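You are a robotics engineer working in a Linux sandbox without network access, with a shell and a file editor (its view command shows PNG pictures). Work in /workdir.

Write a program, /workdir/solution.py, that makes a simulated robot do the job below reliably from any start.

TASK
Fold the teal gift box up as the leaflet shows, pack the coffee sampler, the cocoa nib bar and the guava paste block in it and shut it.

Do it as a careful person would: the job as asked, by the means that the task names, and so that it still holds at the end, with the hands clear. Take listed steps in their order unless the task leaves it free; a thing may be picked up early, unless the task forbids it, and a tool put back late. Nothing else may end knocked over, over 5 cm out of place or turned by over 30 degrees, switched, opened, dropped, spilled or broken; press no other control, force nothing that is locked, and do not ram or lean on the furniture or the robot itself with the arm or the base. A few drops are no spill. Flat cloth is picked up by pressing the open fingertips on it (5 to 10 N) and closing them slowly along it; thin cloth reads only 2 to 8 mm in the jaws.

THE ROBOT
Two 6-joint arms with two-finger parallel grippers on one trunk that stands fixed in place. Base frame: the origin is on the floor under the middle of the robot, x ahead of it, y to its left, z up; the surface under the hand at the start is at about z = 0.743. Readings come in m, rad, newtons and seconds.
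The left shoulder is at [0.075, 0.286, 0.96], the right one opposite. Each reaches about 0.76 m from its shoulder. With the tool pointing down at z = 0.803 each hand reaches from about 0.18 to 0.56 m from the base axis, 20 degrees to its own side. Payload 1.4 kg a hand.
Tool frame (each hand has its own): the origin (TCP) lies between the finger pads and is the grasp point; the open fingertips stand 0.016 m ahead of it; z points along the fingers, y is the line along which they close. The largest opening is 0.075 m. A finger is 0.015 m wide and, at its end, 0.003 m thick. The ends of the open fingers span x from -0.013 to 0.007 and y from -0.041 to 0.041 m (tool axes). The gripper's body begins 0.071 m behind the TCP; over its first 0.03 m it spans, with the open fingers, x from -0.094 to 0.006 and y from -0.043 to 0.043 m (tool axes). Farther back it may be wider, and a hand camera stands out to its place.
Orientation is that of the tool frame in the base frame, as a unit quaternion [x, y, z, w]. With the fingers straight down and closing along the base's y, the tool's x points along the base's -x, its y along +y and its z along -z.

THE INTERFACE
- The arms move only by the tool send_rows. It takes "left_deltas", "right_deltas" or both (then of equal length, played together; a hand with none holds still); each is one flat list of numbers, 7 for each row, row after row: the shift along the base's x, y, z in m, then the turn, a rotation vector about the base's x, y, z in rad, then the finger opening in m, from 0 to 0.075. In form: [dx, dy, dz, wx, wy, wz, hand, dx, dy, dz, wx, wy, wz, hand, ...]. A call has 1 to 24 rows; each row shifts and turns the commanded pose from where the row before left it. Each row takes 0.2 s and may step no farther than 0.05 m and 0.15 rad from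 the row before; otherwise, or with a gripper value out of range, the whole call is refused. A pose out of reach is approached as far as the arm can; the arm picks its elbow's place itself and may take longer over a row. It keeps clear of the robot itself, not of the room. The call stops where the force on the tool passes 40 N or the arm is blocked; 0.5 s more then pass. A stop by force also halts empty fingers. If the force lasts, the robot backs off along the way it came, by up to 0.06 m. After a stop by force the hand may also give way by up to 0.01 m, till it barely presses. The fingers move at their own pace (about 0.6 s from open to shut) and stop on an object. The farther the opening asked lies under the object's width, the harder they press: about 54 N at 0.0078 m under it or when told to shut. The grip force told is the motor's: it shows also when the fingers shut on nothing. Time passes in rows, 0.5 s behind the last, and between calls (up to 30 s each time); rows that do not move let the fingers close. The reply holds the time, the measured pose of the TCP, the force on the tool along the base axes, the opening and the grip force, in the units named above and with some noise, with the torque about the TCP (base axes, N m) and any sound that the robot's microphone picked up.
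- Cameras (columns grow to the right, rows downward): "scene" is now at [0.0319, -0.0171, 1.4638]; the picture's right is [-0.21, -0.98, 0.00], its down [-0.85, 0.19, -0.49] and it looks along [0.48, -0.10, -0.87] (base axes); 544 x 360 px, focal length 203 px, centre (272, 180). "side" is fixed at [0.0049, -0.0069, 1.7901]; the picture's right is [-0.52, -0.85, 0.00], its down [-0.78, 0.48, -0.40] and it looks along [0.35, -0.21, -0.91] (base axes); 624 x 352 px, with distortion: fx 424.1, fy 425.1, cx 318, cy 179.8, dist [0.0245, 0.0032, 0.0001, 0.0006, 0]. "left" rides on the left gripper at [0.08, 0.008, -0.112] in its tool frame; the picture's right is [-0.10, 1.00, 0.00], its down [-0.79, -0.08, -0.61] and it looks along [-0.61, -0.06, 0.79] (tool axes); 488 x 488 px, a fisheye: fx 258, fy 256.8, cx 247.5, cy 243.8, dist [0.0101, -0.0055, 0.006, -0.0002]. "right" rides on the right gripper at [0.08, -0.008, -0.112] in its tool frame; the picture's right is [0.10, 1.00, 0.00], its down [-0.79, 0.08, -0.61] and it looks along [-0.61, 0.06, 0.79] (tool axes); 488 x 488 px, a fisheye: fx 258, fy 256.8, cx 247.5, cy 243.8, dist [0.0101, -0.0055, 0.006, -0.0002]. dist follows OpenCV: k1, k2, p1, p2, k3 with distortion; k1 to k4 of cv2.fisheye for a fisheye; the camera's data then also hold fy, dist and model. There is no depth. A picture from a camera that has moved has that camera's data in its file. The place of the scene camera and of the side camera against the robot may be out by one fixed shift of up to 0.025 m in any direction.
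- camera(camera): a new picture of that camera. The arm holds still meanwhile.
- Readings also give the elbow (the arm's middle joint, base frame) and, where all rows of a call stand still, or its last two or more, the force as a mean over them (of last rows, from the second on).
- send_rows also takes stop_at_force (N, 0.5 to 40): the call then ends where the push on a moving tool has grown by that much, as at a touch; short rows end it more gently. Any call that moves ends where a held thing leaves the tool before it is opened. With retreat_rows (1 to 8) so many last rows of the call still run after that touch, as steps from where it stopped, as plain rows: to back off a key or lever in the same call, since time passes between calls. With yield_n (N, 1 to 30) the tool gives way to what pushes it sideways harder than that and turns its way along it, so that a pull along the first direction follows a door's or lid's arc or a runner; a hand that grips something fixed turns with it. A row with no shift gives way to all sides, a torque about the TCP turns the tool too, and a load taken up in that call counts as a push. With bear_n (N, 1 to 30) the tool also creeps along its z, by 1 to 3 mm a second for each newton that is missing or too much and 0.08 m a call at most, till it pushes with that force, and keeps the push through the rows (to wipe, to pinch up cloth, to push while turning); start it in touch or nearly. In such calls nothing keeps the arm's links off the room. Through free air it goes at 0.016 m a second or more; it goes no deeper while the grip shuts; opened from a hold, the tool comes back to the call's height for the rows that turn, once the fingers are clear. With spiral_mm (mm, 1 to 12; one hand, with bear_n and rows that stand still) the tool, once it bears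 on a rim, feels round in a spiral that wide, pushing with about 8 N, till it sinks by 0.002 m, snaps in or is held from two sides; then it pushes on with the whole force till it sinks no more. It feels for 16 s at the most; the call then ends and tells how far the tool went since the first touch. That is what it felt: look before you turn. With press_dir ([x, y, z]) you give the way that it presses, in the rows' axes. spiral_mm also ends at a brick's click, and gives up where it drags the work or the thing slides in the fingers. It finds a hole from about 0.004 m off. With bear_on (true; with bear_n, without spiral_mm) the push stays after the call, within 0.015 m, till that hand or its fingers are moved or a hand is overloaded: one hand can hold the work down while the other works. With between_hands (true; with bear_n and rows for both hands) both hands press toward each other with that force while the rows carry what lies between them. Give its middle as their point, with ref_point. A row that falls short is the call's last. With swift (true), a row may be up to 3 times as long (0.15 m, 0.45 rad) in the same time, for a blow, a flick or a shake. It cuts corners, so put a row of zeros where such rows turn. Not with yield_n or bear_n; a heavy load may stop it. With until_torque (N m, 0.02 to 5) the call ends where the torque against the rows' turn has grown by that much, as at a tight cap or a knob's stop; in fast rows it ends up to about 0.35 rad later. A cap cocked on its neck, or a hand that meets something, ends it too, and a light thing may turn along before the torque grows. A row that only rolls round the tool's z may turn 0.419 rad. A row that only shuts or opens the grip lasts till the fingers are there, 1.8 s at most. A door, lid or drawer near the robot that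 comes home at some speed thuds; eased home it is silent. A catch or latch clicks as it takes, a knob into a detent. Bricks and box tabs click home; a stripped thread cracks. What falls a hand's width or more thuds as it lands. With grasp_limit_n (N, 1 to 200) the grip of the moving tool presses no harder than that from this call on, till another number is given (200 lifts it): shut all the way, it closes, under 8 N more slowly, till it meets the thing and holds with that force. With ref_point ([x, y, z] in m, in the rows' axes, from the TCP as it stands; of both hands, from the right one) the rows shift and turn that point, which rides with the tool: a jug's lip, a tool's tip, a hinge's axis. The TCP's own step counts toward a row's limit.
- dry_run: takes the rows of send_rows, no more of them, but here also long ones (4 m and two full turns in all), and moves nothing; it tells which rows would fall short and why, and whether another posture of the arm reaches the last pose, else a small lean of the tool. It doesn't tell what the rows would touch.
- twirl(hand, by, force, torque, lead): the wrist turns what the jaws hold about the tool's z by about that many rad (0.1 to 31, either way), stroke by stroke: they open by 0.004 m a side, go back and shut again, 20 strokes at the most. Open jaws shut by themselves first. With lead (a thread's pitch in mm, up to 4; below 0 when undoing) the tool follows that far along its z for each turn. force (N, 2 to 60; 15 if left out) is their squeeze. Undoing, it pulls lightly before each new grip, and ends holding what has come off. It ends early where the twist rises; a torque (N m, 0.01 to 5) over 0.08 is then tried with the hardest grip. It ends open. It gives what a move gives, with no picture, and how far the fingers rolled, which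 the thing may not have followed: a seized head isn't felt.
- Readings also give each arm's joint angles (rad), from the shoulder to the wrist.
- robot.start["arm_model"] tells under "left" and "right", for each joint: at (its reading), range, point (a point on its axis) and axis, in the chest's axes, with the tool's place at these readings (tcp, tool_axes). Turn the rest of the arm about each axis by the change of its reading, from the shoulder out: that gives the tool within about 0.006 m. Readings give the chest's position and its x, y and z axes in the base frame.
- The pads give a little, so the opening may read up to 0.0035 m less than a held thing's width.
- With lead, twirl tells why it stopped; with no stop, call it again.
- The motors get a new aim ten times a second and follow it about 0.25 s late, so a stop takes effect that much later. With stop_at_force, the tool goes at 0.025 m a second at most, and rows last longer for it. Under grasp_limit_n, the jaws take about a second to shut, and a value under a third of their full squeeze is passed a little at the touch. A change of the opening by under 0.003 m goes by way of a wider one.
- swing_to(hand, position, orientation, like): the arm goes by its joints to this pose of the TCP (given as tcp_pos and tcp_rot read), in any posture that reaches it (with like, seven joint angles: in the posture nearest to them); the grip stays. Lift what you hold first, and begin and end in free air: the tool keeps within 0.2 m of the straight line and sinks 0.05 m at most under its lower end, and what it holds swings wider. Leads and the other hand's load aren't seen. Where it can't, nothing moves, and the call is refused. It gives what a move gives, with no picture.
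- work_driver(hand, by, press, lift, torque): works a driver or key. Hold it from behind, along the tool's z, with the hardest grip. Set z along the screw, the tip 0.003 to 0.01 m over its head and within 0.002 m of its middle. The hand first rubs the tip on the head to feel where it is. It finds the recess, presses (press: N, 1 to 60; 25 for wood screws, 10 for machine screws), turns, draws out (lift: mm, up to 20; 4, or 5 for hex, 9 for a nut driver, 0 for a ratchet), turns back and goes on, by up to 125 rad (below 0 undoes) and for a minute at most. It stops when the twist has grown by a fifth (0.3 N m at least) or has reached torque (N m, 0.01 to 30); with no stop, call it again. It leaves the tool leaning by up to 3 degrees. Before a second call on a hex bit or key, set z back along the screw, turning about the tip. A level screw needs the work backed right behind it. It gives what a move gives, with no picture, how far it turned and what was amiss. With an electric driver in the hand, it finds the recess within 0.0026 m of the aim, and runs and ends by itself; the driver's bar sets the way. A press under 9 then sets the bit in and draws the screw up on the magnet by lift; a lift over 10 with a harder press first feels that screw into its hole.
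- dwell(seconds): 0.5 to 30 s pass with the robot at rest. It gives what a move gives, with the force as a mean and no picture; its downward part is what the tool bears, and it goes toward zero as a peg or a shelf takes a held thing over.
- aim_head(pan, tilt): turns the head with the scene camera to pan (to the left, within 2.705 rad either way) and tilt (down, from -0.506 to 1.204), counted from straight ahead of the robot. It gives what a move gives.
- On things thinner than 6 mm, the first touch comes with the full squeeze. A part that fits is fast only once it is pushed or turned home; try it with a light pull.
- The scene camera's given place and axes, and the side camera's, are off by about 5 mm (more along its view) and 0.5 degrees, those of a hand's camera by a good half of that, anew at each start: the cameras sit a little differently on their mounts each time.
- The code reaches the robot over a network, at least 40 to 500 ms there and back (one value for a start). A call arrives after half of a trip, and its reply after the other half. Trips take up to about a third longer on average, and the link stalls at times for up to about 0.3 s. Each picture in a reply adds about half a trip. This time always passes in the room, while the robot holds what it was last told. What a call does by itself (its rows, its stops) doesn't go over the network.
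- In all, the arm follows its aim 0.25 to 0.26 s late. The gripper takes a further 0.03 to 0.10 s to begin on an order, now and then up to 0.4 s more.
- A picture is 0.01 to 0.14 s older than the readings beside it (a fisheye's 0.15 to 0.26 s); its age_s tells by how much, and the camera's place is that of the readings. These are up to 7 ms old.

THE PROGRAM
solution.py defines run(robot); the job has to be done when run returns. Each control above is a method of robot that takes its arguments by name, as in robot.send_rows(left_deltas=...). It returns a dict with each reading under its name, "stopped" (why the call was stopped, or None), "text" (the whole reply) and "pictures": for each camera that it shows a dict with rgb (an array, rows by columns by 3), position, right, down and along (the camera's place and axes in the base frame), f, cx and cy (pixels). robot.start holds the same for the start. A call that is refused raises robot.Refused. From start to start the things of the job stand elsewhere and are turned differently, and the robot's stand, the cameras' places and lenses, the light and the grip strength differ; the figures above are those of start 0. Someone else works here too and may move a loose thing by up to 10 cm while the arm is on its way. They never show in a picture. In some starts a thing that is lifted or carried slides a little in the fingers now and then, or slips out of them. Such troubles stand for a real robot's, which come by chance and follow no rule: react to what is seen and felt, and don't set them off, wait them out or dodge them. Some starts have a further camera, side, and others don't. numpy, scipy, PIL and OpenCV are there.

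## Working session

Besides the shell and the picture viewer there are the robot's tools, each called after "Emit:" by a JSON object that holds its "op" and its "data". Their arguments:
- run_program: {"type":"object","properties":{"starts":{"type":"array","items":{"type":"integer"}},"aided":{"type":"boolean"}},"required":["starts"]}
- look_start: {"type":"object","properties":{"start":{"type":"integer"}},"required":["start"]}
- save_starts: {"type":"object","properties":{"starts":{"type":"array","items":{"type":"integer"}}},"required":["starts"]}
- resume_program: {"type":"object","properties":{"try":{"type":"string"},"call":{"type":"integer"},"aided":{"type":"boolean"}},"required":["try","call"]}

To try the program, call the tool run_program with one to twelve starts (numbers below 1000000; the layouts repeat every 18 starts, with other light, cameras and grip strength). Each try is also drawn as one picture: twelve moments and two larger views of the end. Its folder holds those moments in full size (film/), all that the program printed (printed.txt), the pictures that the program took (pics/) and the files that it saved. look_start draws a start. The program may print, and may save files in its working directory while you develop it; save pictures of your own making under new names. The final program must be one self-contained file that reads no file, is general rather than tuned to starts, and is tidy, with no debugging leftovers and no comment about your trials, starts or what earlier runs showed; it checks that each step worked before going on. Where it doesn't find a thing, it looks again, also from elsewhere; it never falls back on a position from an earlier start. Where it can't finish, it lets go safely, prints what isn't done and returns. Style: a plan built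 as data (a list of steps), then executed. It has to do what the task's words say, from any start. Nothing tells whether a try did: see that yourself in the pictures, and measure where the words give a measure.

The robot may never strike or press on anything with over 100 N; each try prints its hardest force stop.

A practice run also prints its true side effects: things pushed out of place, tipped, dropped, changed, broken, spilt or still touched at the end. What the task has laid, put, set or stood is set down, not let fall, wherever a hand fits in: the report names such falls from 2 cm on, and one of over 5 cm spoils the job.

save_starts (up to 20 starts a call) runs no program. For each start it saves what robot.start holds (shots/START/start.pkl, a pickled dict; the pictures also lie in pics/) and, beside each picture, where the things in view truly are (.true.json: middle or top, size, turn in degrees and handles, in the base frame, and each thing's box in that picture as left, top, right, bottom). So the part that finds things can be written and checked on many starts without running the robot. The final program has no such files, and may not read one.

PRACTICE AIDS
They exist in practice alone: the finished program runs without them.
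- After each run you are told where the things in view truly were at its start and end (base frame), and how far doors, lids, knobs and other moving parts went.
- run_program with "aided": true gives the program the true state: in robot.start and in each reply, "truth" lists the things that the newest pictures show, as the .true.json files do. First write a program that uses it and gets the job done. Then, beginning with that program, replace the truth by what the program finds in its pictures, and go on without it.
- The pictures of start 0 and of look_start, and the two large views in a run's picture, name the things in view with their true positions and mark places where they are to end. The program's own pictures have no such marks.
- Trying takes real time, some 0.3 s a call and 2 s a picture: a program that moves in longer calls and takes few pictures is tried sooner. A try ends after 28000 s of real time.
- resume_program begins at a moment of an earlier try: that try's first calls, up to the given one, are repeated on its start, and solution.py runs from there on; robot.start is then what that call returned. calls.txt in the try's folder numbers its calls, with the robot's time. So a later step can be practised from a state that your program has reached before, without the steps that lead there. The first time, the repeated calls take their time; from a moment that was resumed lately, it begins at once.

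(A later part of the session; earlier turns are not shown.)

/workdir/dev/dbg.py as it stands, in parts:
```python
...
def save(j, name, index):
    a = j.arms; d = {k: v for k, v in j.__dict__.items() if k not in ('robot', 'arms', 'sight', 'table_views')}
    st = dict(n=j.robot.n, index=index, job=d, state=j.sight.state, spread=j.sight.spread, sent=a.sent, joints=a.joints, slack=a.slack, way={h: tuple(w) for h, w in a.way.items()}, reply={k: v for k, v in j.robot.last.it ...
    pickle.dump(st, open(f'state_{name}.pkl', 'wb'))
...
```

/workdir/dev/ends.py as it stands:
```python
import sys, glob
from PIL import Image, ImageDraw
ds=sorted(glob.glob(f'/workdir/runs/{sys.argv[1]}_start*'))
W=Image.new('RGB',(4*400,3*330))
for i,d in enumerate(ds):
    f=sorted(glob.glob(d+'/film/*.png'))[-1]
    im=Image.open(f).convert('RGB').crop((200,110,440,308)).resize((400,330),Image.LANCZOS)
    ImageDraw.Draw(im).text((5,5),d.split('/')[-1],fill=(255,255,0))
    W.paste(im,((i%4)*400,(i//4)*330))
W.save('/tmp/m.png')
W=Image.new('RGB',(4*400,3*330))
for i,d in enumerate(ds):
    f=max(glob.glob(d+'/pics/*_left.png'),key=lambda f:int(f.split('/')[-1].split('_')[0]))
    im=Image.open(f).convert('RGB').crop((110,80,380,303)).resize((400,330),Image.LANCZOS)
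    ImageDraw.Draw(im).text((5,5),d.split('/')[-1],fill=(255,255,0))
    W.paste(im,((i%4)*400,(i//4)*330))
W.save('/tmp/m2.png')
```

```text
truly, at the start (base frame, m): teal gift box middle [0.444, 0.065, 0.744], turned -103.0 degrees; coffee sampler middle [0.434, 0.482, 0.753], turned 49.0 degrees; teal gift box inside top [0.448, 0.065, 0.746], turned -103.0 degrees; cocoa nib bar middle [0.66, 0.333, 0.751], turned 67.0 degrees; guava paste block middle [0.334, -0.274, 0.751], turned 5.0 degrees; teal gift box left front ear middle [0.38, 0.205, 0.744], turned to -0.0 degrees (shut 90.0, open 0.0); teal gift box right front ear middle [0.327, -0.034, 0.744], turned to -0.0 degrees (shut 90.0, open 0.0); teal gift box front wall middle [0.353, 0.086, 0.744], turned to 0.0 degrees (shut 90.0, open 0.0); teal gift box left outer wall middle [0.473, 0.193, 0.744], turned to 0.0 degrees (shut 90.0, open 0.0); teal gift box left wall top middle [0.48, 0.228, 0.744], turned to 0.0 degrees (shut 90.0, open 0.0); teal gift box right outer wall middle [0.416, -0.062, 0.744], turned to 0.0 degrees (shut 90.0, open 0.0); teal gift box right wall top middle [0.408, -0.097, 0.744], turned to 0.0 degrees (shut 90.0, open 0.0); teal gift box left inner wall middle [0.488, 0.263, 0.744], turned to 0.0 degrees (shut 90.0, open 0.0); teal gift box right inner wall middle [0.4, -0.132, 0.744], turned to 0.0 degrees (shut 90.0, open 0.0); teal gift box right back ear middle [0.508, -0.074, 0.744], turned to 0.0 degrees (shut 90.0, open 0.0); teal gift box left back ear middle [0.561, 0.165, 0.744], turned to 0.0 degrees (shut 90.0, open 0.0)
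truly, at the end (base frame, m): teal gift box middle [0.382, 0.003, 0.744], turned -90.0 degrees; coffee sampler middle [0.388, 0.058, 0.756], turned -91.0 degrees; cocoa nib bar middle [0.39, 0.004, 0.754], turned 85.0 degrees; guava paste block middle [0.386, -0.051, 0.754], turned -94.0 degrees; teal gift box left wall top middle [0.382, 0.098, 0.809], turned to 91.1 degrees (shut 90.0, open 0.0); teal gift box right wall top middle [0.383, -0.092, 0.81], turned to 81.8 degrees (shut 90.0, open 0.0); teal gift box left outer wall middle [0.382, 0.102, 0.777], turned to 89.6 degrees (shut 90.0, open 0.0); teal gift box left front ear middle [0.345, 0.098, 0.778], turned to 89.5 degrees (shut 90.0, open 0.0); teal gift box right outer wall middle [0.383, -0.095, 0.777], turned to 89.6 degrees (shut 90.0, open 0.0); teal gift box left inner wall middle [0.382, 0.095, 0.777], turned to 88.3 degrees (shut 90.0, open 0.0); teal gift box left lid wing middle [0.382, 0.09, 0.783], turned to 89.4 degrees (shut 90.0, open 0.0); teal gift box right front ear middle [0.347, -0.092, 0.778], turned to 89.6 degrees (shut 90.0, open 0.0); teal gift box left back ear middle [0.415, 0.099, 0.775], turned to 89.6 degrees (shut 90.0, open 0.0); teal gift box right inner wall middle [0.383, -0.088, 0.778], turned to 97.5 degrees (shut 90.0, open 0.0); teal gift box right lid wing middle [0.383, -0.084, 0.783], turned to 90.5 degrees (shut 90.0, open 0.0); teal gift box right back ear middle [0.416, -0.092, 0.775], turned to 89.6 degrees (shut 90.0, open 0.0)
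truly, parts that move: teal gift box left front ear turns from 90 (shut) to 0 (open) degrees: -0 at the start, -12.8 to 172 on the way, 89.5 at the end; teal gift box right front ear turns from 90 (shut) to 0 (open) degrees: -0 at the start, -12.8 to 171.2 on the way, 89.6 at the end; teal gift box front wall turns from 90 (shut) to 0 (open) degrees: 0 at the start, 0 to 142.4 on the way, 85.9 at the end; teal gift box left outer wall turns from 90 (shut) to 0 (open) degrees: 0 at the start, -0.1 to 90.4 on the way, 89.6 at the end; teal gift box left wall top turns from 90 (shut) to 0 (open) degrees: 0 at the start, -0.4 to 98.2 on the way, 91.1 at the end; teal gift box right outer wall turns from 90 (shut) to 0 (open) degrees: 0 at the start, -5.9 to 90.5 on the way, 89.6 at the end; teal gift box right wall top turns from 90 (shut) to 0 (open) degrees: 0 at the start, -0.4 to 94 on the way, 81.8 at the end; teal gift box left inner wall turns from 90 (shut) to 0 (open) degrees: 0 at the start, -0.4 to 109 on the way, 88.3 at the end
Now: find the things on the table
Now: lay the guava paste block ready
Now: slide the blank in front of the robot
Now: measure the blank
Now: start the left side flap
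Now: start the left side flap
Now: start the left side flap
Now: start the right side flap
Now: start the right side flap
Now: start the back wall
Now: start the back wall
Now: start the front wall
Now: start the front wall
Now: start the front wall
Now: start the front wall
Now: start the front wall
Now: start the front wall
Now: fold the front wall up
Now: fold the back wall up
Now: fold the left back ear in
Now: fold the right back ear in
Now: fold the left front ear in
Now: fold the right front ear in
Now: crease the left side flap
Now: crease the right side flap
Now: roll the right side wall over the ears
Now: roll the left side wall over the ears
Now: pack the coffee sampler
  trouble: the hand missed the coffee sampler
Now: pack the coffee sampler
Now: pack the cocoa nib bar
Now: pack the guava paste block
Now: fold the tuck
Now: start the wings
Now: fold the left wing in
Now: fold the right wing in
Now: shut the lid
The box is folded, packed and shut.

start 3013: the program ran to its end; ended at 1773 s after 897 calls; force stops 0; side effects: none; picture: runs/080_start3013/film.png
truly, at the start (base frame, m): teal gift box middle [0.328, -0.13, 0.744], turned -41.0 degrees; coffee sampler middle [0.276, 0.164, 0.753], turned 15.0 degrees; teal gift box inside top [0.331, -0.127, 0.746], turned -41.0 degrees; cocoa nib bar middle [0.376, 0.218, 0.751], turned -130.0 degrees; guava paste block middle [0.316, -0.403, 0.751], turned -129.0 degrees; teal gift box left back ear middle [0.296, 0.02, 0.744], turned to 0.0 degrees (shut 90.0, open 0.0); teal gift box left wall top middle [0.202, -0.021, 0.744], turned to 0.0 degrees (shut 90.0, open 0.0); teal gift box left outer wall middle [0.229, -0.044, 0.744], turned to 0.0 degrees (shut 90.0, open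 0.0); teal gift box left inner wall middle [0.175, 0.002, 0.744], turned to 0.0 degrees (shut 90.0, open 0.0); teal gift box left lid wing middle [0.366, 0.085, 0.744], turned to 0.0 degrees (shut 90.0, open 0.0); teal gift box back wall middle [0.39, -0.059, 0.744], turned to -0.0 degrees (shut 90.0, open 0.0); teal gift box lid middle [0.45, 0.011, 0.744], turned to -0.0 degrees (shut 90.0, open 0.0); teal gift box front wall middle [0.267, -0.201, 0.744], turned to 0.0 degrees (shut 90.0, open 0.0); teal gift box right front ear middle [0.36, -0.28, 0.744], turned to -0.0 degrees (shut 90.0, open 0.0); teal gift box left front ear middle [0.175, -0.12, 0.744], turned to -0.0 degrees (shut 90.0, open 0.0); teal gift box right outer wall middle [0.427, -0.216, 0.744], turned to 0.0 degrees (shut 90.0, open 0.0)
truly, at the end (base frame, m): teal gift box middle [0.385, 0.012, 0.744], turned -89.0 degrees; coffee sampler middle [0.389, 0.066, 0.756], turned 88.0 degrees; teal gift box inside top [0.389, 0.012, 0.746], turned -89.0 degrees; cocoa nib bar middle [0.391, 0.014, 0.754], turned -92.0 degrees; guava paste block middle [0.396, -0.043, 0.754], turned -93.0 degrees; teal gift box left wall top middle [0.383, 0.107, 0.809], turned to 90.5 degrees (shut 90.0, open 0.0); teal gift box left outer wall middle [0.383, 0.11, 0.777], turned to 89.6 degrees (shut 90.0, open 0.0); teal gift box left front ear middle [0.348, 0.106, 0.777], turned to 89.5 degrees (shut 90.0, open 0.0); teal gift box right wall top middle [0.386, -0.084, 0.81], turned to 90.2 degrees (shut 90.0, open 0.0); teal gift box left inner wall middle [0.383, 0.103, 0.777], turned to 88.9 degrees (shut 90.0, open 0.0); teal gift box left lid wing middle [0.384, 0.098, 0.783], turned to 90.9 degrees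 (shut 90.0, open 0.0); teal gift box left back ear middle [0.417, 0.107, 0.775], turned to 89.6 degrees (shut 90.0, open 0.0); teal gift box right outer wall middle [0.387, -0.087, 0.777], turned to 89.6 degrees (shut 90.0, open 0.0); teal gift box right inner wall middle [0.386, -0.08, 0.777], turned to 89.2 degrees (shut 90.0, open 0.0); teal gift box right lid wing middle [0.387, -0.075, 0.783], turned to 90.5 degrees (shut 90.0, open 0.0); teal gift box right back ear middle [0.42, -0.083, 0.775], turned to 89.6 degrees (shut 90.0, open 0.0)
truly, parts that move: teal gift box left back ear turns from 90 (shut) to 0 (open) degrees: 0 at the start, -2.4 to 152.1 on the way, 89.6 at the end; teal gift box left wall top turns from 90 (shut) to 0 (open) degrees: 0 at the start, -0.6 to 91.2 on the way, 90.5 at the end; teal gift box left outer wall turns from 90 (shut) to 0 (open) degrees: 0 at the start, -0.1 to 90.5 on the way, 89.6 at the end; teal gift box left inner wall turns from 90 (shut) to 0 (open) degrees: 0 at the start, -0.1 to 111.6 on the way, 88.9 at the end; teal gift box left lid wing turns from 90 (shut) to 0 (open) degrees: 0 at the start, -1.5 to 152.6 on the way, 90.9 at the end; teal gift box back wall turns from 90 (shut) to 0 (open) degrees: -0 at the start, -0 to 91.2 on the way, 91.2 at the end; teal gift box lid turns from 90 (shut) to 0 (open) degrees: -0 at the start, -1.9 to 91.1 on the way, 91 at the end; teal gift box front wall turns from 90 (shut) to 0 (open) degrees: 0 at the start, 0 to 143.7 on the way, 86.6 at the end
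Now: find the things on the table
Now: lay the coffee sampler ready
Now: lay the cocoa nib bar ready
Now: slide the blank in front of the robot
Now: slide the blank in front of the robot
Now: measure the blank
Now: start the left side flap
Now: start the left side flap
Now: start the right side flap
Now: start the back wall
Now: start the back wall
Now: start the back wall
Now: start the back wall
Now: start the back wall
Now: start the back wall
Now: start the back wall
Now: start the front wall
Now: start the front wall
Now: start the front wall
Now: start the front wall
Now: start the front wall
Now: fold the front wall up
Now: fold the back wall up
Now: fold the left back ear in
Now: fold the right back ear in
Now: fold the left front ear in
Now: fold the right front ear in
Now: crease the left side flap
Now: crease the right side flap
Now: roll the right side wall over the ears
Now: roll the left side wall over the ears
Now: pack the coffee sampler
Now: pack the cocoa nib bar
Now: pack the guava paste block
Now: fold the tuck
Now: start the wings
Now: fold the left wing in
Now: fold the right wing in
Now: shut the lid
The box is folded, packed and shut.

start 3015: the program ran to its end; ended at 1502 s after 746 calls; force stops 0; side effects: none; picture: runs/080_start3015/film.png
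truly, at the start (base frame, m): teal gift box middle [0.366, -0.004, 0.744], turned -89.0 degrees; coffee sampler middle [0.4, 0.327, 0.753], turned 143.0 degrees; teal gift box inside top [0.37, -0.004, 0.746], turned -89.0 degrees; cocoa nib bar middle [0.624, 0.332, 0.751], turned 88.0 degrees; guava paste block middle [0.538, -0.268, 0.751], turned -2.0 degrees; teal gift box right inner wall middle [0.37, -0.206, 0.744], turned to 0.0 degrees (shut 90.0, open 0.0); teal gift box right wall top middle [0.369, -0.171, 0.744], turned to 0.0 degrees (shut 90.0, open 0.0); teal gift box left inner wall middle [0.363, 0.198, 0.744], turned to 0.0 degrees (shut 90.0, open 0.0); teal gift box right outer wall middle [0.369, -0.135, 0.744], turned to 0.0 degrees (shut 90.0, open 0.0); teal gift box right front ear middle [0.276, -0.128, 0.744], turned to -0.0 degrees (shut 90.0, open 0.0); teal gift box left wall top middle [0.364, 0.163, 0.744], turned to 0.0 degrees (shut 90.0, open 0.0); teal gift box right back ear middle [0.461, -0.125, 0.744], turned to 0.0 degrees (shut 90.0, open 0.0); mints tin lid middle [0.74, -0.42, 0.77], turned -90.0 degrees; mints tin middle [0.74, -0.42, 0.758], turned -90.0 degrees; teal gift box left front ear middle [0.272, 0.117, 0.744], turned to -0.0 degrees (shut 90.0, open 0.0); teal gift box left outer wall middle [0.364, 0.127, 0.744], turned to 0.0 degrees (shut 90.0, open 0.0)
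truly, at the end (base frame, m): teal gift box middle [0.378, 0.016, 0.744], turned -87.0 degrees; coffee sampler middle [0.382, 0.069, 0.756], turned 94.0 degrees; teal gift box inside top [0.382, 0.016, 0.746], turned -87.0 degrees; cocoa nib bar middle [0.383, 0.017, 0.754], turned 91.0 degrees; guava paste block middle [0.389, -0.038, 0.754], turned -89.0 degrees; teal gift box left wall top middle [0.372, 0.111, 0.809], turned to 90.5 degrees (shut 90.0, open 0.0); teal gift box left outer wall middle [0.372, 0.114, 0.777], turned to 89.6 degrees (shut 90.0, open 0.0); teal gift box right wall top middle [0.384, -0.079, 0.809], turned to 91.0 degrees (shut 90.0, open 0.0); teal gift box left front ear middle [0.337, 0.109, 0.776], turned to 89.5 degrees (shut 90.0, open 0.0); teal gift box left inner wall middle [0.372, 0.107, 0.777], turned to 88.9 degrees (shut 90.0, open 0.0); teal gift box left lid wing middle [0.373, 0.103, 0.783], turned to 89.1 degrees (shut 90.0, open 0.0); teal gift box left back ear middle [0.405, 0.113, 0.775], turned to 89.6 degrees (shut 90.0, open 0.0); teal gift box right outer wall middle [0.384, -0.082, 0.777], turned to 89.6 degrees (shut 90.0, open 0.0); teal gift box right front ear middle [0.349, -0.081, 0.776], turned to 89.5 degrees (shut 90.0, open 0.0); teal gift box right inner wall middle [0.383, -0.075, 0.777], turned to 88.3 degrees (shut 90.0, open 0.0); teal gift box right lid wing middle [0.383, -0.071, 0.783], turned to 89.9 degrees (shut 90.0, open 0.0)
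truly, parts that move: teal gift box right inner wall turns from 90 (shut) to 0 (open) degrees: 0 at the start, -0.3 to 109.3 on the way, 88.3 at the end; teal gift box right wall top turns from 90 (shut) to 0 (open) degrees: 0 at the start, -1 to 97.8 on the way, 91 at the end; teal gift box left inner wall turns from 90 (shut) to 0 (open) degrees: 0 at the start, 0 to 109.4 on the way, 88.9 at the end; teal gift box right outer wall turns from 90 (shut) to 0 (open) degrees: 0 at the start, -0.2 to 90.5 on the way, 89.6 at the end; teal gift box right front ear turns from 90 (shut) to 0 (open) degrees: -0 at the start, -14.8 to 166.9 on the way, 89.5 at the end; teal gift box left wall top turns from 90 (shut) to 0 (open) degrees: 0 at the start, -1.4 to 97.8 on the way, 90.5 at the end; teal gift box right back ear turns from 90 (shut) to 0 (open) degrees: 0 at the start, -6.3 to 150.4 on the way, 89.6 at the end; teal gift box left front ear turns from 90 (shut) to 0 (open) degrees: -0 at the start, -14.8 to 166.5 on the way, 89.5 at the end
Now: find the things on the table
Now: lay the coffee sampler ready
Now: lay the guava paste block ready
Now: measure the blank
Now: start the left side flap
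Now: start the right side flap
Now: start the back wall
Now: start the back wall
Now: start the front wall
Now: start the front wall
Now: start the front wall
Now: start the front wall
Now: fold the front wall up
Now: fold the back wall up
Now: fold the left back ear in
Now: fold the right back ear in
Now: fold the left front ear in
Now: fold the right front ear in
Now: crease the left side flap
Now: crease the right side flap
Now: roll the right side wall over the ears
Now: roll the left side wall over the ears
Now: pack the coffee sampler
Now: pack the cocoa nib bar
Now: pack the guava paste block
Now: fold the tuck
Now: start the wings
Now: fold the left wing in
Now: fold the right wing in
Now: shut the lid
The box is folded, packed and shut.

start 3016: the program ran to its end; ended at 1621 s after 749 calls; force stops 0; side effects: none; picture: runs/080_start3016/film.png
truly, at the start (base frame, m): teal gift box middle [0.294, -0.003, 0.744], turned -106.0 degrees; coffee sampler middle [0.523, 0.189, 0.753], turned -86.0 degrees; teal gift box inside top [0.297, -0.004, 0.746], turned -106.0 degrees; cocoa nib bar middle [0.396, 0.335, 0.751], turned -76.0 degrees; guava paste block middle [0.217, -0.305, 0.751], turned -53.0 degrees; teal gift box right outer wall middle [0.257, -0.129, 0.744], turned to 0.0 degrees (shut 90.0, open 0.0); teal gift box front wall middle [0.204, 0.023, 0.744], turned to 0.0 degrees (shut 90.0, open 0.0); teal gift box right front ear middle [0.17, -0.095, 0.744], turned to -0.0 degrees (shut 90.0, open 0.0); teal gift box right wall top middle [0.247, -0.163, 0.744], turned to 0.0 degrees (shut 90.0, open 0.0); teal gift box back wall middle [0.384, -0.029, 0.744], turned to -0.0 degrees (shut 90.0, open 0.0);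 teal gift box right back ear middle [0.348, -0.147, 0.744], turned to 0.0 degrees (shut 90.0, open 0.0); teal gift box right inner wall middle [0.237, -0.197, 0.744], turned to 0.0 degrees (shut 90.0, open 0.0); teal gift box left outer wall middle [0.33, 0.123, 0.744], turned to 0.0 degrees (shut 90.0, open 0.0); teal gift box left front ear middle [0.239, 0.14, 0.744], turned to -0.0 degrees (shut 90.0, open 0.0); teal gift box left back ear middle [0.417, 0.088, 0.744], turned to 0.0 degrees (shut 90.0, open 0.0); teal gift box lid middle [0.473, -0.055, 0.744], turned to -0.0 degrees (shut 90.0, open 0.0)
truly, at the end (base frame, m): teal gift box middle [0.371, -0.003, 0.744], turned -90.0 degrees; coffee sampler middle [0.378, 0.048, 0.756], turned -91.0 degrees; teal gift box inside top [0.375, -0.003, 0.746], turned -90.0 degrees; cocoa nib bar middle [0.379, -0.001, 0.754], turned -96.0 degrees; guava paste block middle [0.379, -0.055, 0.754], turned -94.0 degrees; teal gift box left wall top middle [0.372, 0.092, 0.809], turned to 90.7 degrees (shut 90.0, open 0.0); teal gift box right wall top middle [0.37, -0.098, 0.81], turned to 85.0 degrees (shut 90.0, open 0.0); teal gift box left outer wall middle [0.372, 0.095, 0.777], turned to 89.6 degrees (shut 90.0, open 0.0); teal gift box left front ear middle [0.336, 0.092, 0.778], turned to 89.5 degrees (shut 90.0, open 0.0); teal gift box right outer wall middle [0.37, -0.102, 0.777], turned to 89.6 degrees (shut 90.0, open 0.0); teal gift box right front ear middle [0.334, -0.098, 0.778], turned to 89.5 degrees (shut 90.0, open 0.0); teal gift box left inner wall middle [0.372, 0.088, 0.777], turned to 88.7 degrees (shut 90.0, open 0.0); teal gift box left lid wing middle [0.372, 0.084, 0.783], turned to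 89.6 degrees (shut 90.0, open 0.0); teal gift box right inner wall middle [0.37, -0.094, 0.778], turned to 94.4 degrees (shut 90.0, open 0.0); teal gift box left back ear middle [0.405, 0.092, 0.775], turned to 89.6 degrees (shut 90.0, open 0.0); teal gift box right back ear middle [0.404, -0.098, 0.775], turned to 89.6 degrees (shut 90.0, open 0.0)
truly, parts that move: teal gift box right outer wall turns from 90 (shut) to 0 (open) degrees: 0 at the start, -6.7 to 90.4 on the way, 89.6 at the end; teal gift box front wall turns from 90 (shut) to 0 (open) degrees: 0 at the start, 0 to 143.8 on the way, 86 at the end; teal gift box right front ear turns from 90 (shut) to 0 (open) degrees: -0 at the start, -16.7 to 172 on the way, 89.5 at the end; teal gift box right wall top turns from 90 (shut) to 0 (open) degrees: 0 at the start, -1.3 to 97.8 on the way, 85 at the end; teal gift box back wall turns from 90 (shut) to 0 (open) degrees: -0 at the start, -0 to 91.2 on the way, 91.1 at the end; teal gift box right back ear turns from 90 (shut) to 0 (open) degrees: 0 at the start, -2.4 to 155.2 on the way, 89.6 at the end; teal gift box right inner wall turns from 90 (shut) to 0 (open) degrees: 0 at the start, 0 to 108.6 on the way, 94.4 at the end; teal gift box left outer wall turns from 90 (shut) to 0 (open) degrees: 0 at the start, -0.1 to 90.4 on the way, 89.6 at the end
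Now: find the things on the table
Now: lay the coffee sampler ready
Now: lay the guava paste block ready
Now: slide the blank in front of the robot
Now: measure the blank
Now: start the left side flap
Now: start the right side flap
Now: start the right side flap
Now: start the back wall
Now: start the back wall
Now: start the back wall
Now: start the front wall
Now: start the front wall
Now: start the front wall
Now: start the front wall
Now: fold the front wall up
Now: fold the back wall up
Now: fold the left back ear in
Now: fold the right back ear in
Now: fold the left front ear in
Now: fold the right front ear in
Now: crease the left side flap
Now: crease the right side flap
Now: roll the right side wall over the ears
Now: roll the left side wall over the ears
Now: pack the coffee sampler
Now: pack the cocoa nib bar
Now: pack the guava paste block
Now: fold the tuck
Now: start the wings
Now: fold the left wing in
Now: fold the right wing in
Now: shut the lid
The box is folded, packed and shut.

start 3017: the program ran to its end; ended at 1614 s after 860 calls; force stops 1, the hardest at 40 N; side effects: none; picture: runs/080_start3017/film.png
truly, at the start (base frame, m): teal gift box middle [0.263, -0.136, 0.744], turned -122.0 degrees; coffee sampler middle [0.22, 0.16, 0.753], turned -90.0 degrees; teal gift box inside top [0.267, -0.138, 0.746], turned -122.0 degrees; cocoa nib bar middle [0.485, 0.256, 0.751], turned -20.0 degrees; guava paste block middle [0.38, -0.412, 0.751], turned 143.0 degrees; teal gift box left front ear middle [0.249, 0.016, 0.744], turned to -0.0 degrees (shut 90.0, open 0.0); teal gift box right lid wing middle [0.365, -0.329, 0.744], turned to 0.0 degrees (shut 90.0, open 0.0); teal gift box lid middle [0.422,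 -0.234, 0.744], turned to -0.0 degrees (shut 90.0, open 0.0); teal gift box left wall top middle [0.351, 0.006, 0.744], turned to 0.0 degrees (shut 90.0, open 0.0); teal gift box left outer wall middle [0.332, -0.025, 0.744], turned to 0.0 degrees (shut 90.0, open 0.0); teal gift box left inner wall middle [0.369, 0.036, 0.744], turned to 0.0 degrees (shut 90.0, open 0.0); teal gift box right back ear middle [0.278, -0.289, 0.744], turned to 0.0 degrees (shut 90.0, open 0.0); teal gift box back wall middle [0.344, -0.186, 0.744], turned to -0.0 degrees (shut 90.0, open 0.0); teal gift box tuck flap middle [0.498, -0.28, 0.744], turned to -0.0 degrees (shut 90.0, open 0.0); teal gift box front wall middle [0.184, -0.087, 0.744], turned to 0.0 degrees (shut 90.0, open 0.0); teal gift box left back ear middle [0.407, -0.081, 0.744], turned to 0.0 degrees (shut 90.0, open 0.0)
truly, at the end (base frame, m): teal gift box middle [0.393, 0.01, 0.744], turned -86.0 degrees; coffee sampler middle [0.399, 0.063, 0.756], turned -86.0 degrees; cocoa nib bar middle [0.402, 0.014, 0.754], turned -90.0 degrees; guava paste block middle [0.406, -0.044, 0.754], turned 91.0 degrees; teal gift box left wall top middle [0.387, 0.105, 0.81], turned to 89.9 degrees (shut 90.0, open 0.0); teal gift box left outer wall middle [0.387, 0.108, 0.777], turned to 89.6 degrees (shut 90.0, open 0.0); teal gift box right wall top middle [0.4, -0.085, 0.81], turned to 87.9 degrees (shut 90.0, open 0.0); teal gift box left front ear middle [0.353, 0.102, 0.776], turned to 89.5 degrees (shut 90.0, open 0.0); teal gift box left inner wall middle [0.387, 0.101, 0.778], turned to 89.5 degrees (shut 90.0, open 0.0); teal gift box left lid wing middle [0.388, 0.097, 0.783], turned to 89.1 degrees (shut 90.0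, open 0.0); teal gift box left back ear middle [0.42, 0.107, 0.775], turned to 89.6 degrees (shut 90.0, open 0.0); teal gift box right outer wall middle [0.4, -0.088, 0.777], turned to 89.6 degrees (shut 90.0, open 0.0); teal gift box right inner wall middle [0.4, -0.081, 0.778], turned to 91.5 degrees (shut 90.0, open 0.0); teal gift box right lid wing middle [0.4, -0.077, 0.783], turned to 89.5 degrees (shut 90.0, open 0.0); teal gift box right back ear middle [0.433, -0.083, 0.775], turned to 89.6 degrees (shut 90.0, open 0.0); teal gift box lid middle [0.394, 0.01, 0.807], turned to 91.0 degrees (shut 90.0, open 0.0)
truly, parts that move: teal gift box left front ear turns from 90 (shut) to 0 (open) degrees: -0 at the start, -15.4 to 166.2 on the way, 89.5 at the end; teal gift box right lid wing turns from 90 (shut) to 0 (open) degrees: 0 at the start, -8.8 to 153.3 on the way, 89.5 at the end; teal gift box lid turns from 90 (shut) to 0 (open) degrees: -0 at the start, -0.7 to 91.1 on the way, 91 at the end; teal gift box left wall top turns from 90 (shut) to 0 (open) degrees: 0 at the start, -0.8 to 91.9 on the way, 89.9 at the end; teal gift box left outer wall turns from 90 (shut) to 0 (open) degrees: 0 at the start, -0.7 to 90.5 on the way, 89.6 at the end; teal gift box left inner wall turns from 90 (shut) to 0 (open) degrees: 0 at the start, 0 to 111.8 on the way, 89.5 at the end; teal gift box right back ear turns from 90 (shut) to 0 (open) degrees: 0 at the start, -6.9 to 150.5 on the way, 89.6 at the end; teal gift box back wall turns from 90 (shut) to 0 (open) degrees: -0 at the start, -0 to 129.6 on the way, 91.2 at the end
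Now: find the things on the table
Now: lay the coffee sampler ready
Now: lay the cocoa nib bar ready
Now: lay the guava paste block ready
Now: slide the blank in front of the robot
Now: slide the blank in front of the robot
Now: measure the blank
Now: start the left side flap
Now: start the right side flap
Now: start the right side flap
Now: start the back wall
Now: start the back wall
Now: start the back wall
Now: start the back wall
Now: start the front wall
  trouble: stopped in row 6 (left hand): the force on the tool passed its limit at 40 N (the readings are from after the stop); the commanded pose is now the measured one
Now: start the front wall
Now: start the front wall
Now: start the front wall
Now: fold the front wall up
Now: fold the back wall up
Now: fold the left back ear in
Now: fold the right back ear in
Now: fold the left front ear in
Now: fold the right front ear in
Now: crease the left side flap
Now: crease the right side flap
Now: roll the right side wall over the ears
Now: roll the left side wall over the ears
Now: pack the coffee sampler
Now: pack the cocoa nib bar
Now: pack the guava paste block
Now: fold the tuck
Now: start the wings
Now: fold the left wing in
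Now: fold the right wing in
Now: shut the lid
The box is folded, packed and shut.

start 3019: the program ran to its end; ended at 1681 s after 915 calls; force stops 0; side effects: none; picture: runs/080_start3019/film.png
truly, at the start (base frame, m): teal gift box middle [0.537, -0.005, 0.744], turned 125.0 degrees; coffee sampler middle [0.397, 0.261, 0.753], turned 68.0 degrees; teal gift box inside top [0.534, -0.007, 0.746], turned 125.0 degrees; cocoa nib bar middle [0.57, 0.272, 0.751], turned -86.0 degrees; guava paste block middle [0.433, -0.356, 0.751], turned 151.0 degrees; teal gift box right lid wing middle [0.32, -0.02, 0.744], turned to 0.0 degrees (shut 90.0, open 0.0); teal gift box tuck flap middle [0.311, -0.162, 0.744], turned to -0.0 degrees (shut 90.0, open 0.0); teal gift box lid middle [0.384, -0.111, 0.744], turned to -0.0 degrees (shut 90.0, open 0.0); teal gift box right back ear middle [0.391, 0.043, 0.744], turned to 0.0 degrees (shut 90.0, open 0.0); teal gift box back wall middle [0.459, -0.059, 0.744], turned to -0.0 degrees (shut 90.0, open 0.0); teal gift box left lid wing middle [0.446, -0.203, 0.744], turned to 0.0 degrees (shut 90.0, open 0.0); teal gift box right outer wall middle [0.462, 0.103, 0.744], turned to 0.0 degrees (shut 90.0, open 0.0); teal gift box left back ear middle [0.53, -0.158, 0.744], turned to 0.0 degrees (shut 90.0, open 0.0); teal gift box right wall top middle [0.442, 0.132, 0.744], turned to 0.0 degrees (shut 90.0, open 0.0); teal gift box right inner wall middle [0.422, 0.161, 0.744], turned to 0.0 degrees (shut 90.0, open 0.0); teal gift box left outer wall middle [0.612, -0.113, 0.744], turned to 0.0 degrees (shut 90.0, open 0.0)
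truly, at the end (base frame, m): teal gift box middle [0.372, 0.004, 0.744], turned -89.0 degrees; coffee sampler middle [0.379, 0.056, 0.756], turned 92.0 degrees; cocoa nib bar middle [0.378, 0.006, 0.754], turned -91.0 degrees; guava paste block middle [0.381, -0.051, 0.754], turned 87.0 degrees; teal gift box left wall top middle [0.371, 0.099, 0.809], turned to 91.4 degrees (shut 90.0, open 0.0); teal gift box right wall top middle [0.374, -0.091, 0.809], turned to 91.3 degrees (shut 90.0, open 0.0); teal gift box left outer wall middle [0.371, 0.103, 0.777], turned to 89.6 degrees (shut 90.0, open 0.0); teal gift box left front ear middle [0.334, 0.099, 0.778], turned to 89.5 degrees (shut 90.0, open 0.0); teal gift box left inner wall middle [0.371, 0.095, 0.777], turned to 88.0 degrees (shut 90.0, open 0.0); teal gift box left lid wing middle [0.371, 0.091, 0.783], turned to 89.1 degrees (shut 90.0, open 0.0); teal gift box right outer wall middle [0.374, -0.095, 0.777], turned to 89.6 degrees (shut 90.0, open 0.0); teal gift box right front ear middle [0.337, -0.092, 0.778], turned to 89.5 degrees (shut 90.0, open 0.0); teal gift box left back ear middle [0.404, 0.1, 0.775], turned to 89.6 degrees (shut 90.0, open 0.0); teal gift box right inner wall middle [0.374, -0.087, 0.777], turned to 88.1 degrees (shut 90.0, open 0.0); teal gift box right lid wing middle [0.374, -0.083, 0.783], turned to 90.1 degrees (shut 90.0, open 0.0); teal gift box right back ear middle [0.407, -0.091, 0.775], turned to 89.6 degrees (shut 90.0, open 0.0)
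truly, parts that move: teal gift box right lid wing turns from 90 (shut) to 0 (open) degrees: 0 at the start, -6.4 to 157.3 on the way, 90.1 at the end; teal gift box tuck flap turns from 90 (shut) to 0 (open) degrees: -0 at the start, -0.1 to 130.7 on the way, 88.5 at the end; teal gift box lid turns from 90 (shut) to 0 (open) degrees: -0 at the start, -3.7 to 91.1 on the way, 91 at the end; teal gift box right back ear turns from 90 (shut) to 0 (open) degrees: 0 at the start, -7.3 to 153.1 on the way, 89.6 at the end; teal gift box back wall turns from 90 (shut) to 0 (open) degrees: -0 at the start, -0 to 91.2 on the way, 91.2 at the end; teal gift box left lid wing turns from 90 (shut) to 0 (open) degrees: 0 at the start, -2 to 156.1 on the way, 89.1 at the end; teal gift box right outer wall turns from 90 (shut) to 0 (open) degrees: 0 at the start, -3.8 to 90.7 on the way, 89.6 at the end; teal gift box left back ear turns from 90 (shut) to 0 (open) degrees: 0 at the start, -4.1 to 152.2 on the way, 89.6 at the end
Now: find the things on the table
Now: lay the coffee sampler ready
Now: lay the cocoa nib bar ready
  trouble: stopped in row 3 (left hand): the held thing left the tool; the commanded pose is now the measured one
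Now: lay the cocoa nib bar ready
Now: lay the guava paste block ready
Now: slide the blank in front of the robot
Now: slide the blank in front of the robot
Now: slide the blank in front of the robot
Now: slide the blank in front of the robot
Now: slide the blank in front of the robot
Now: slide the blank in front of the robot
Now: measure the blank
Now: start the left side flap
Now: start the left side flap
Now: start the left side flap
Now: start the right side flap
Now: start the right side flap
Now: start the back wall
Now: start the back wall
Now: start the front wall
Now: start the front wall
Now: start the front wall
Now: fold the front wall up
Now: fold the back wall up
Now: fold the left back ear in
Now: fold the right back ear in
Now: fold the left front ear in
Now: fold the right front ear in
Now: crease the left side flap
Now: crease the right side flap
Now: roll the right side wall over the ears
Now: roll the left side wall over the ears
Now: pack the coffee sampler
Now: pack the cocoa nib bar
Now: pack the guava paste block
Now: fold the tuck
Now: start the wings
Now: fold the left wing in
Now: fold the right wing in
Now: shut the lid
The box is folded, packed and shut.
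```

```bash
cd /workdir; cmp solution.py runs/080_start3006/solution.py && echo "solution.py is the build just run"; python3 dev/ends.py 080; python3 - <<'E'
from PIL import Image
import glob
W=Image.open('/tmp/m.png')
fs=sorted(glob.glob('/workdir/runs/080_start3011/pics/*_left.png'),key=lambda f:int(f.split('/')[-1].split('_')[0]))
W.paste(Image.open(fs[-1]).convert('RGB').resize((330,330)),(800,660))
W.paste(Image.open('/workdir/runs/080_start3011/film.png').convert('RGB').crop((100,680,500,1000)),(1200,660))
W.save('/tmp/m.png')
E
```

```text
solution.py is the build just run
```

View /tmp/m.png

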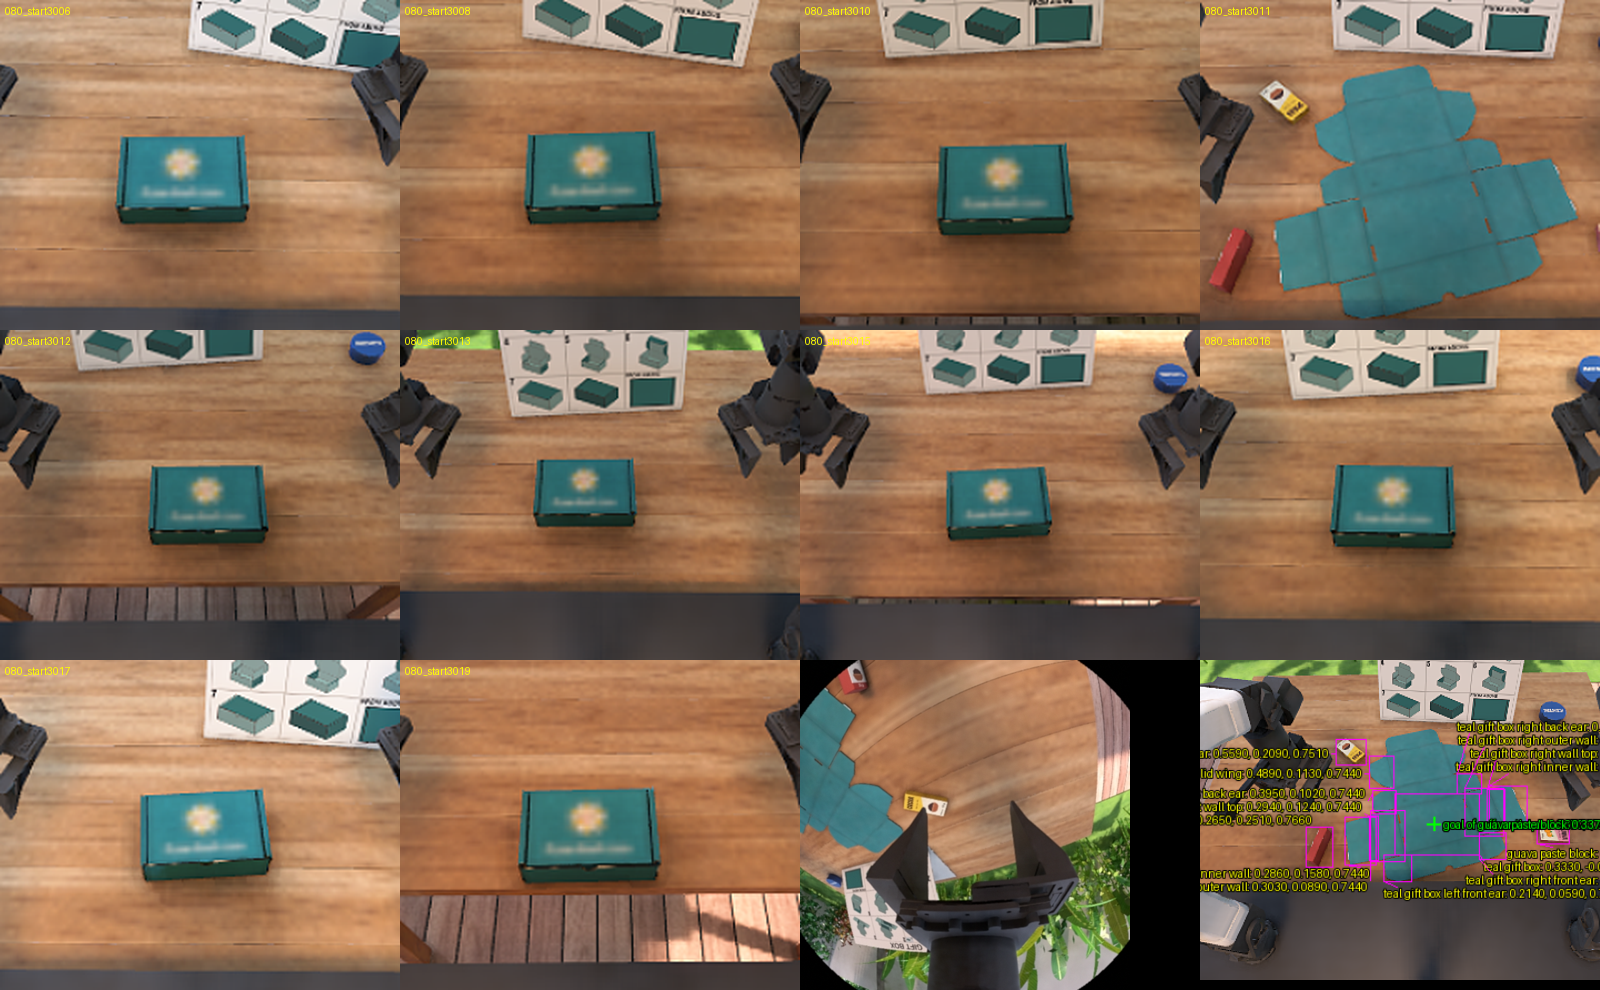

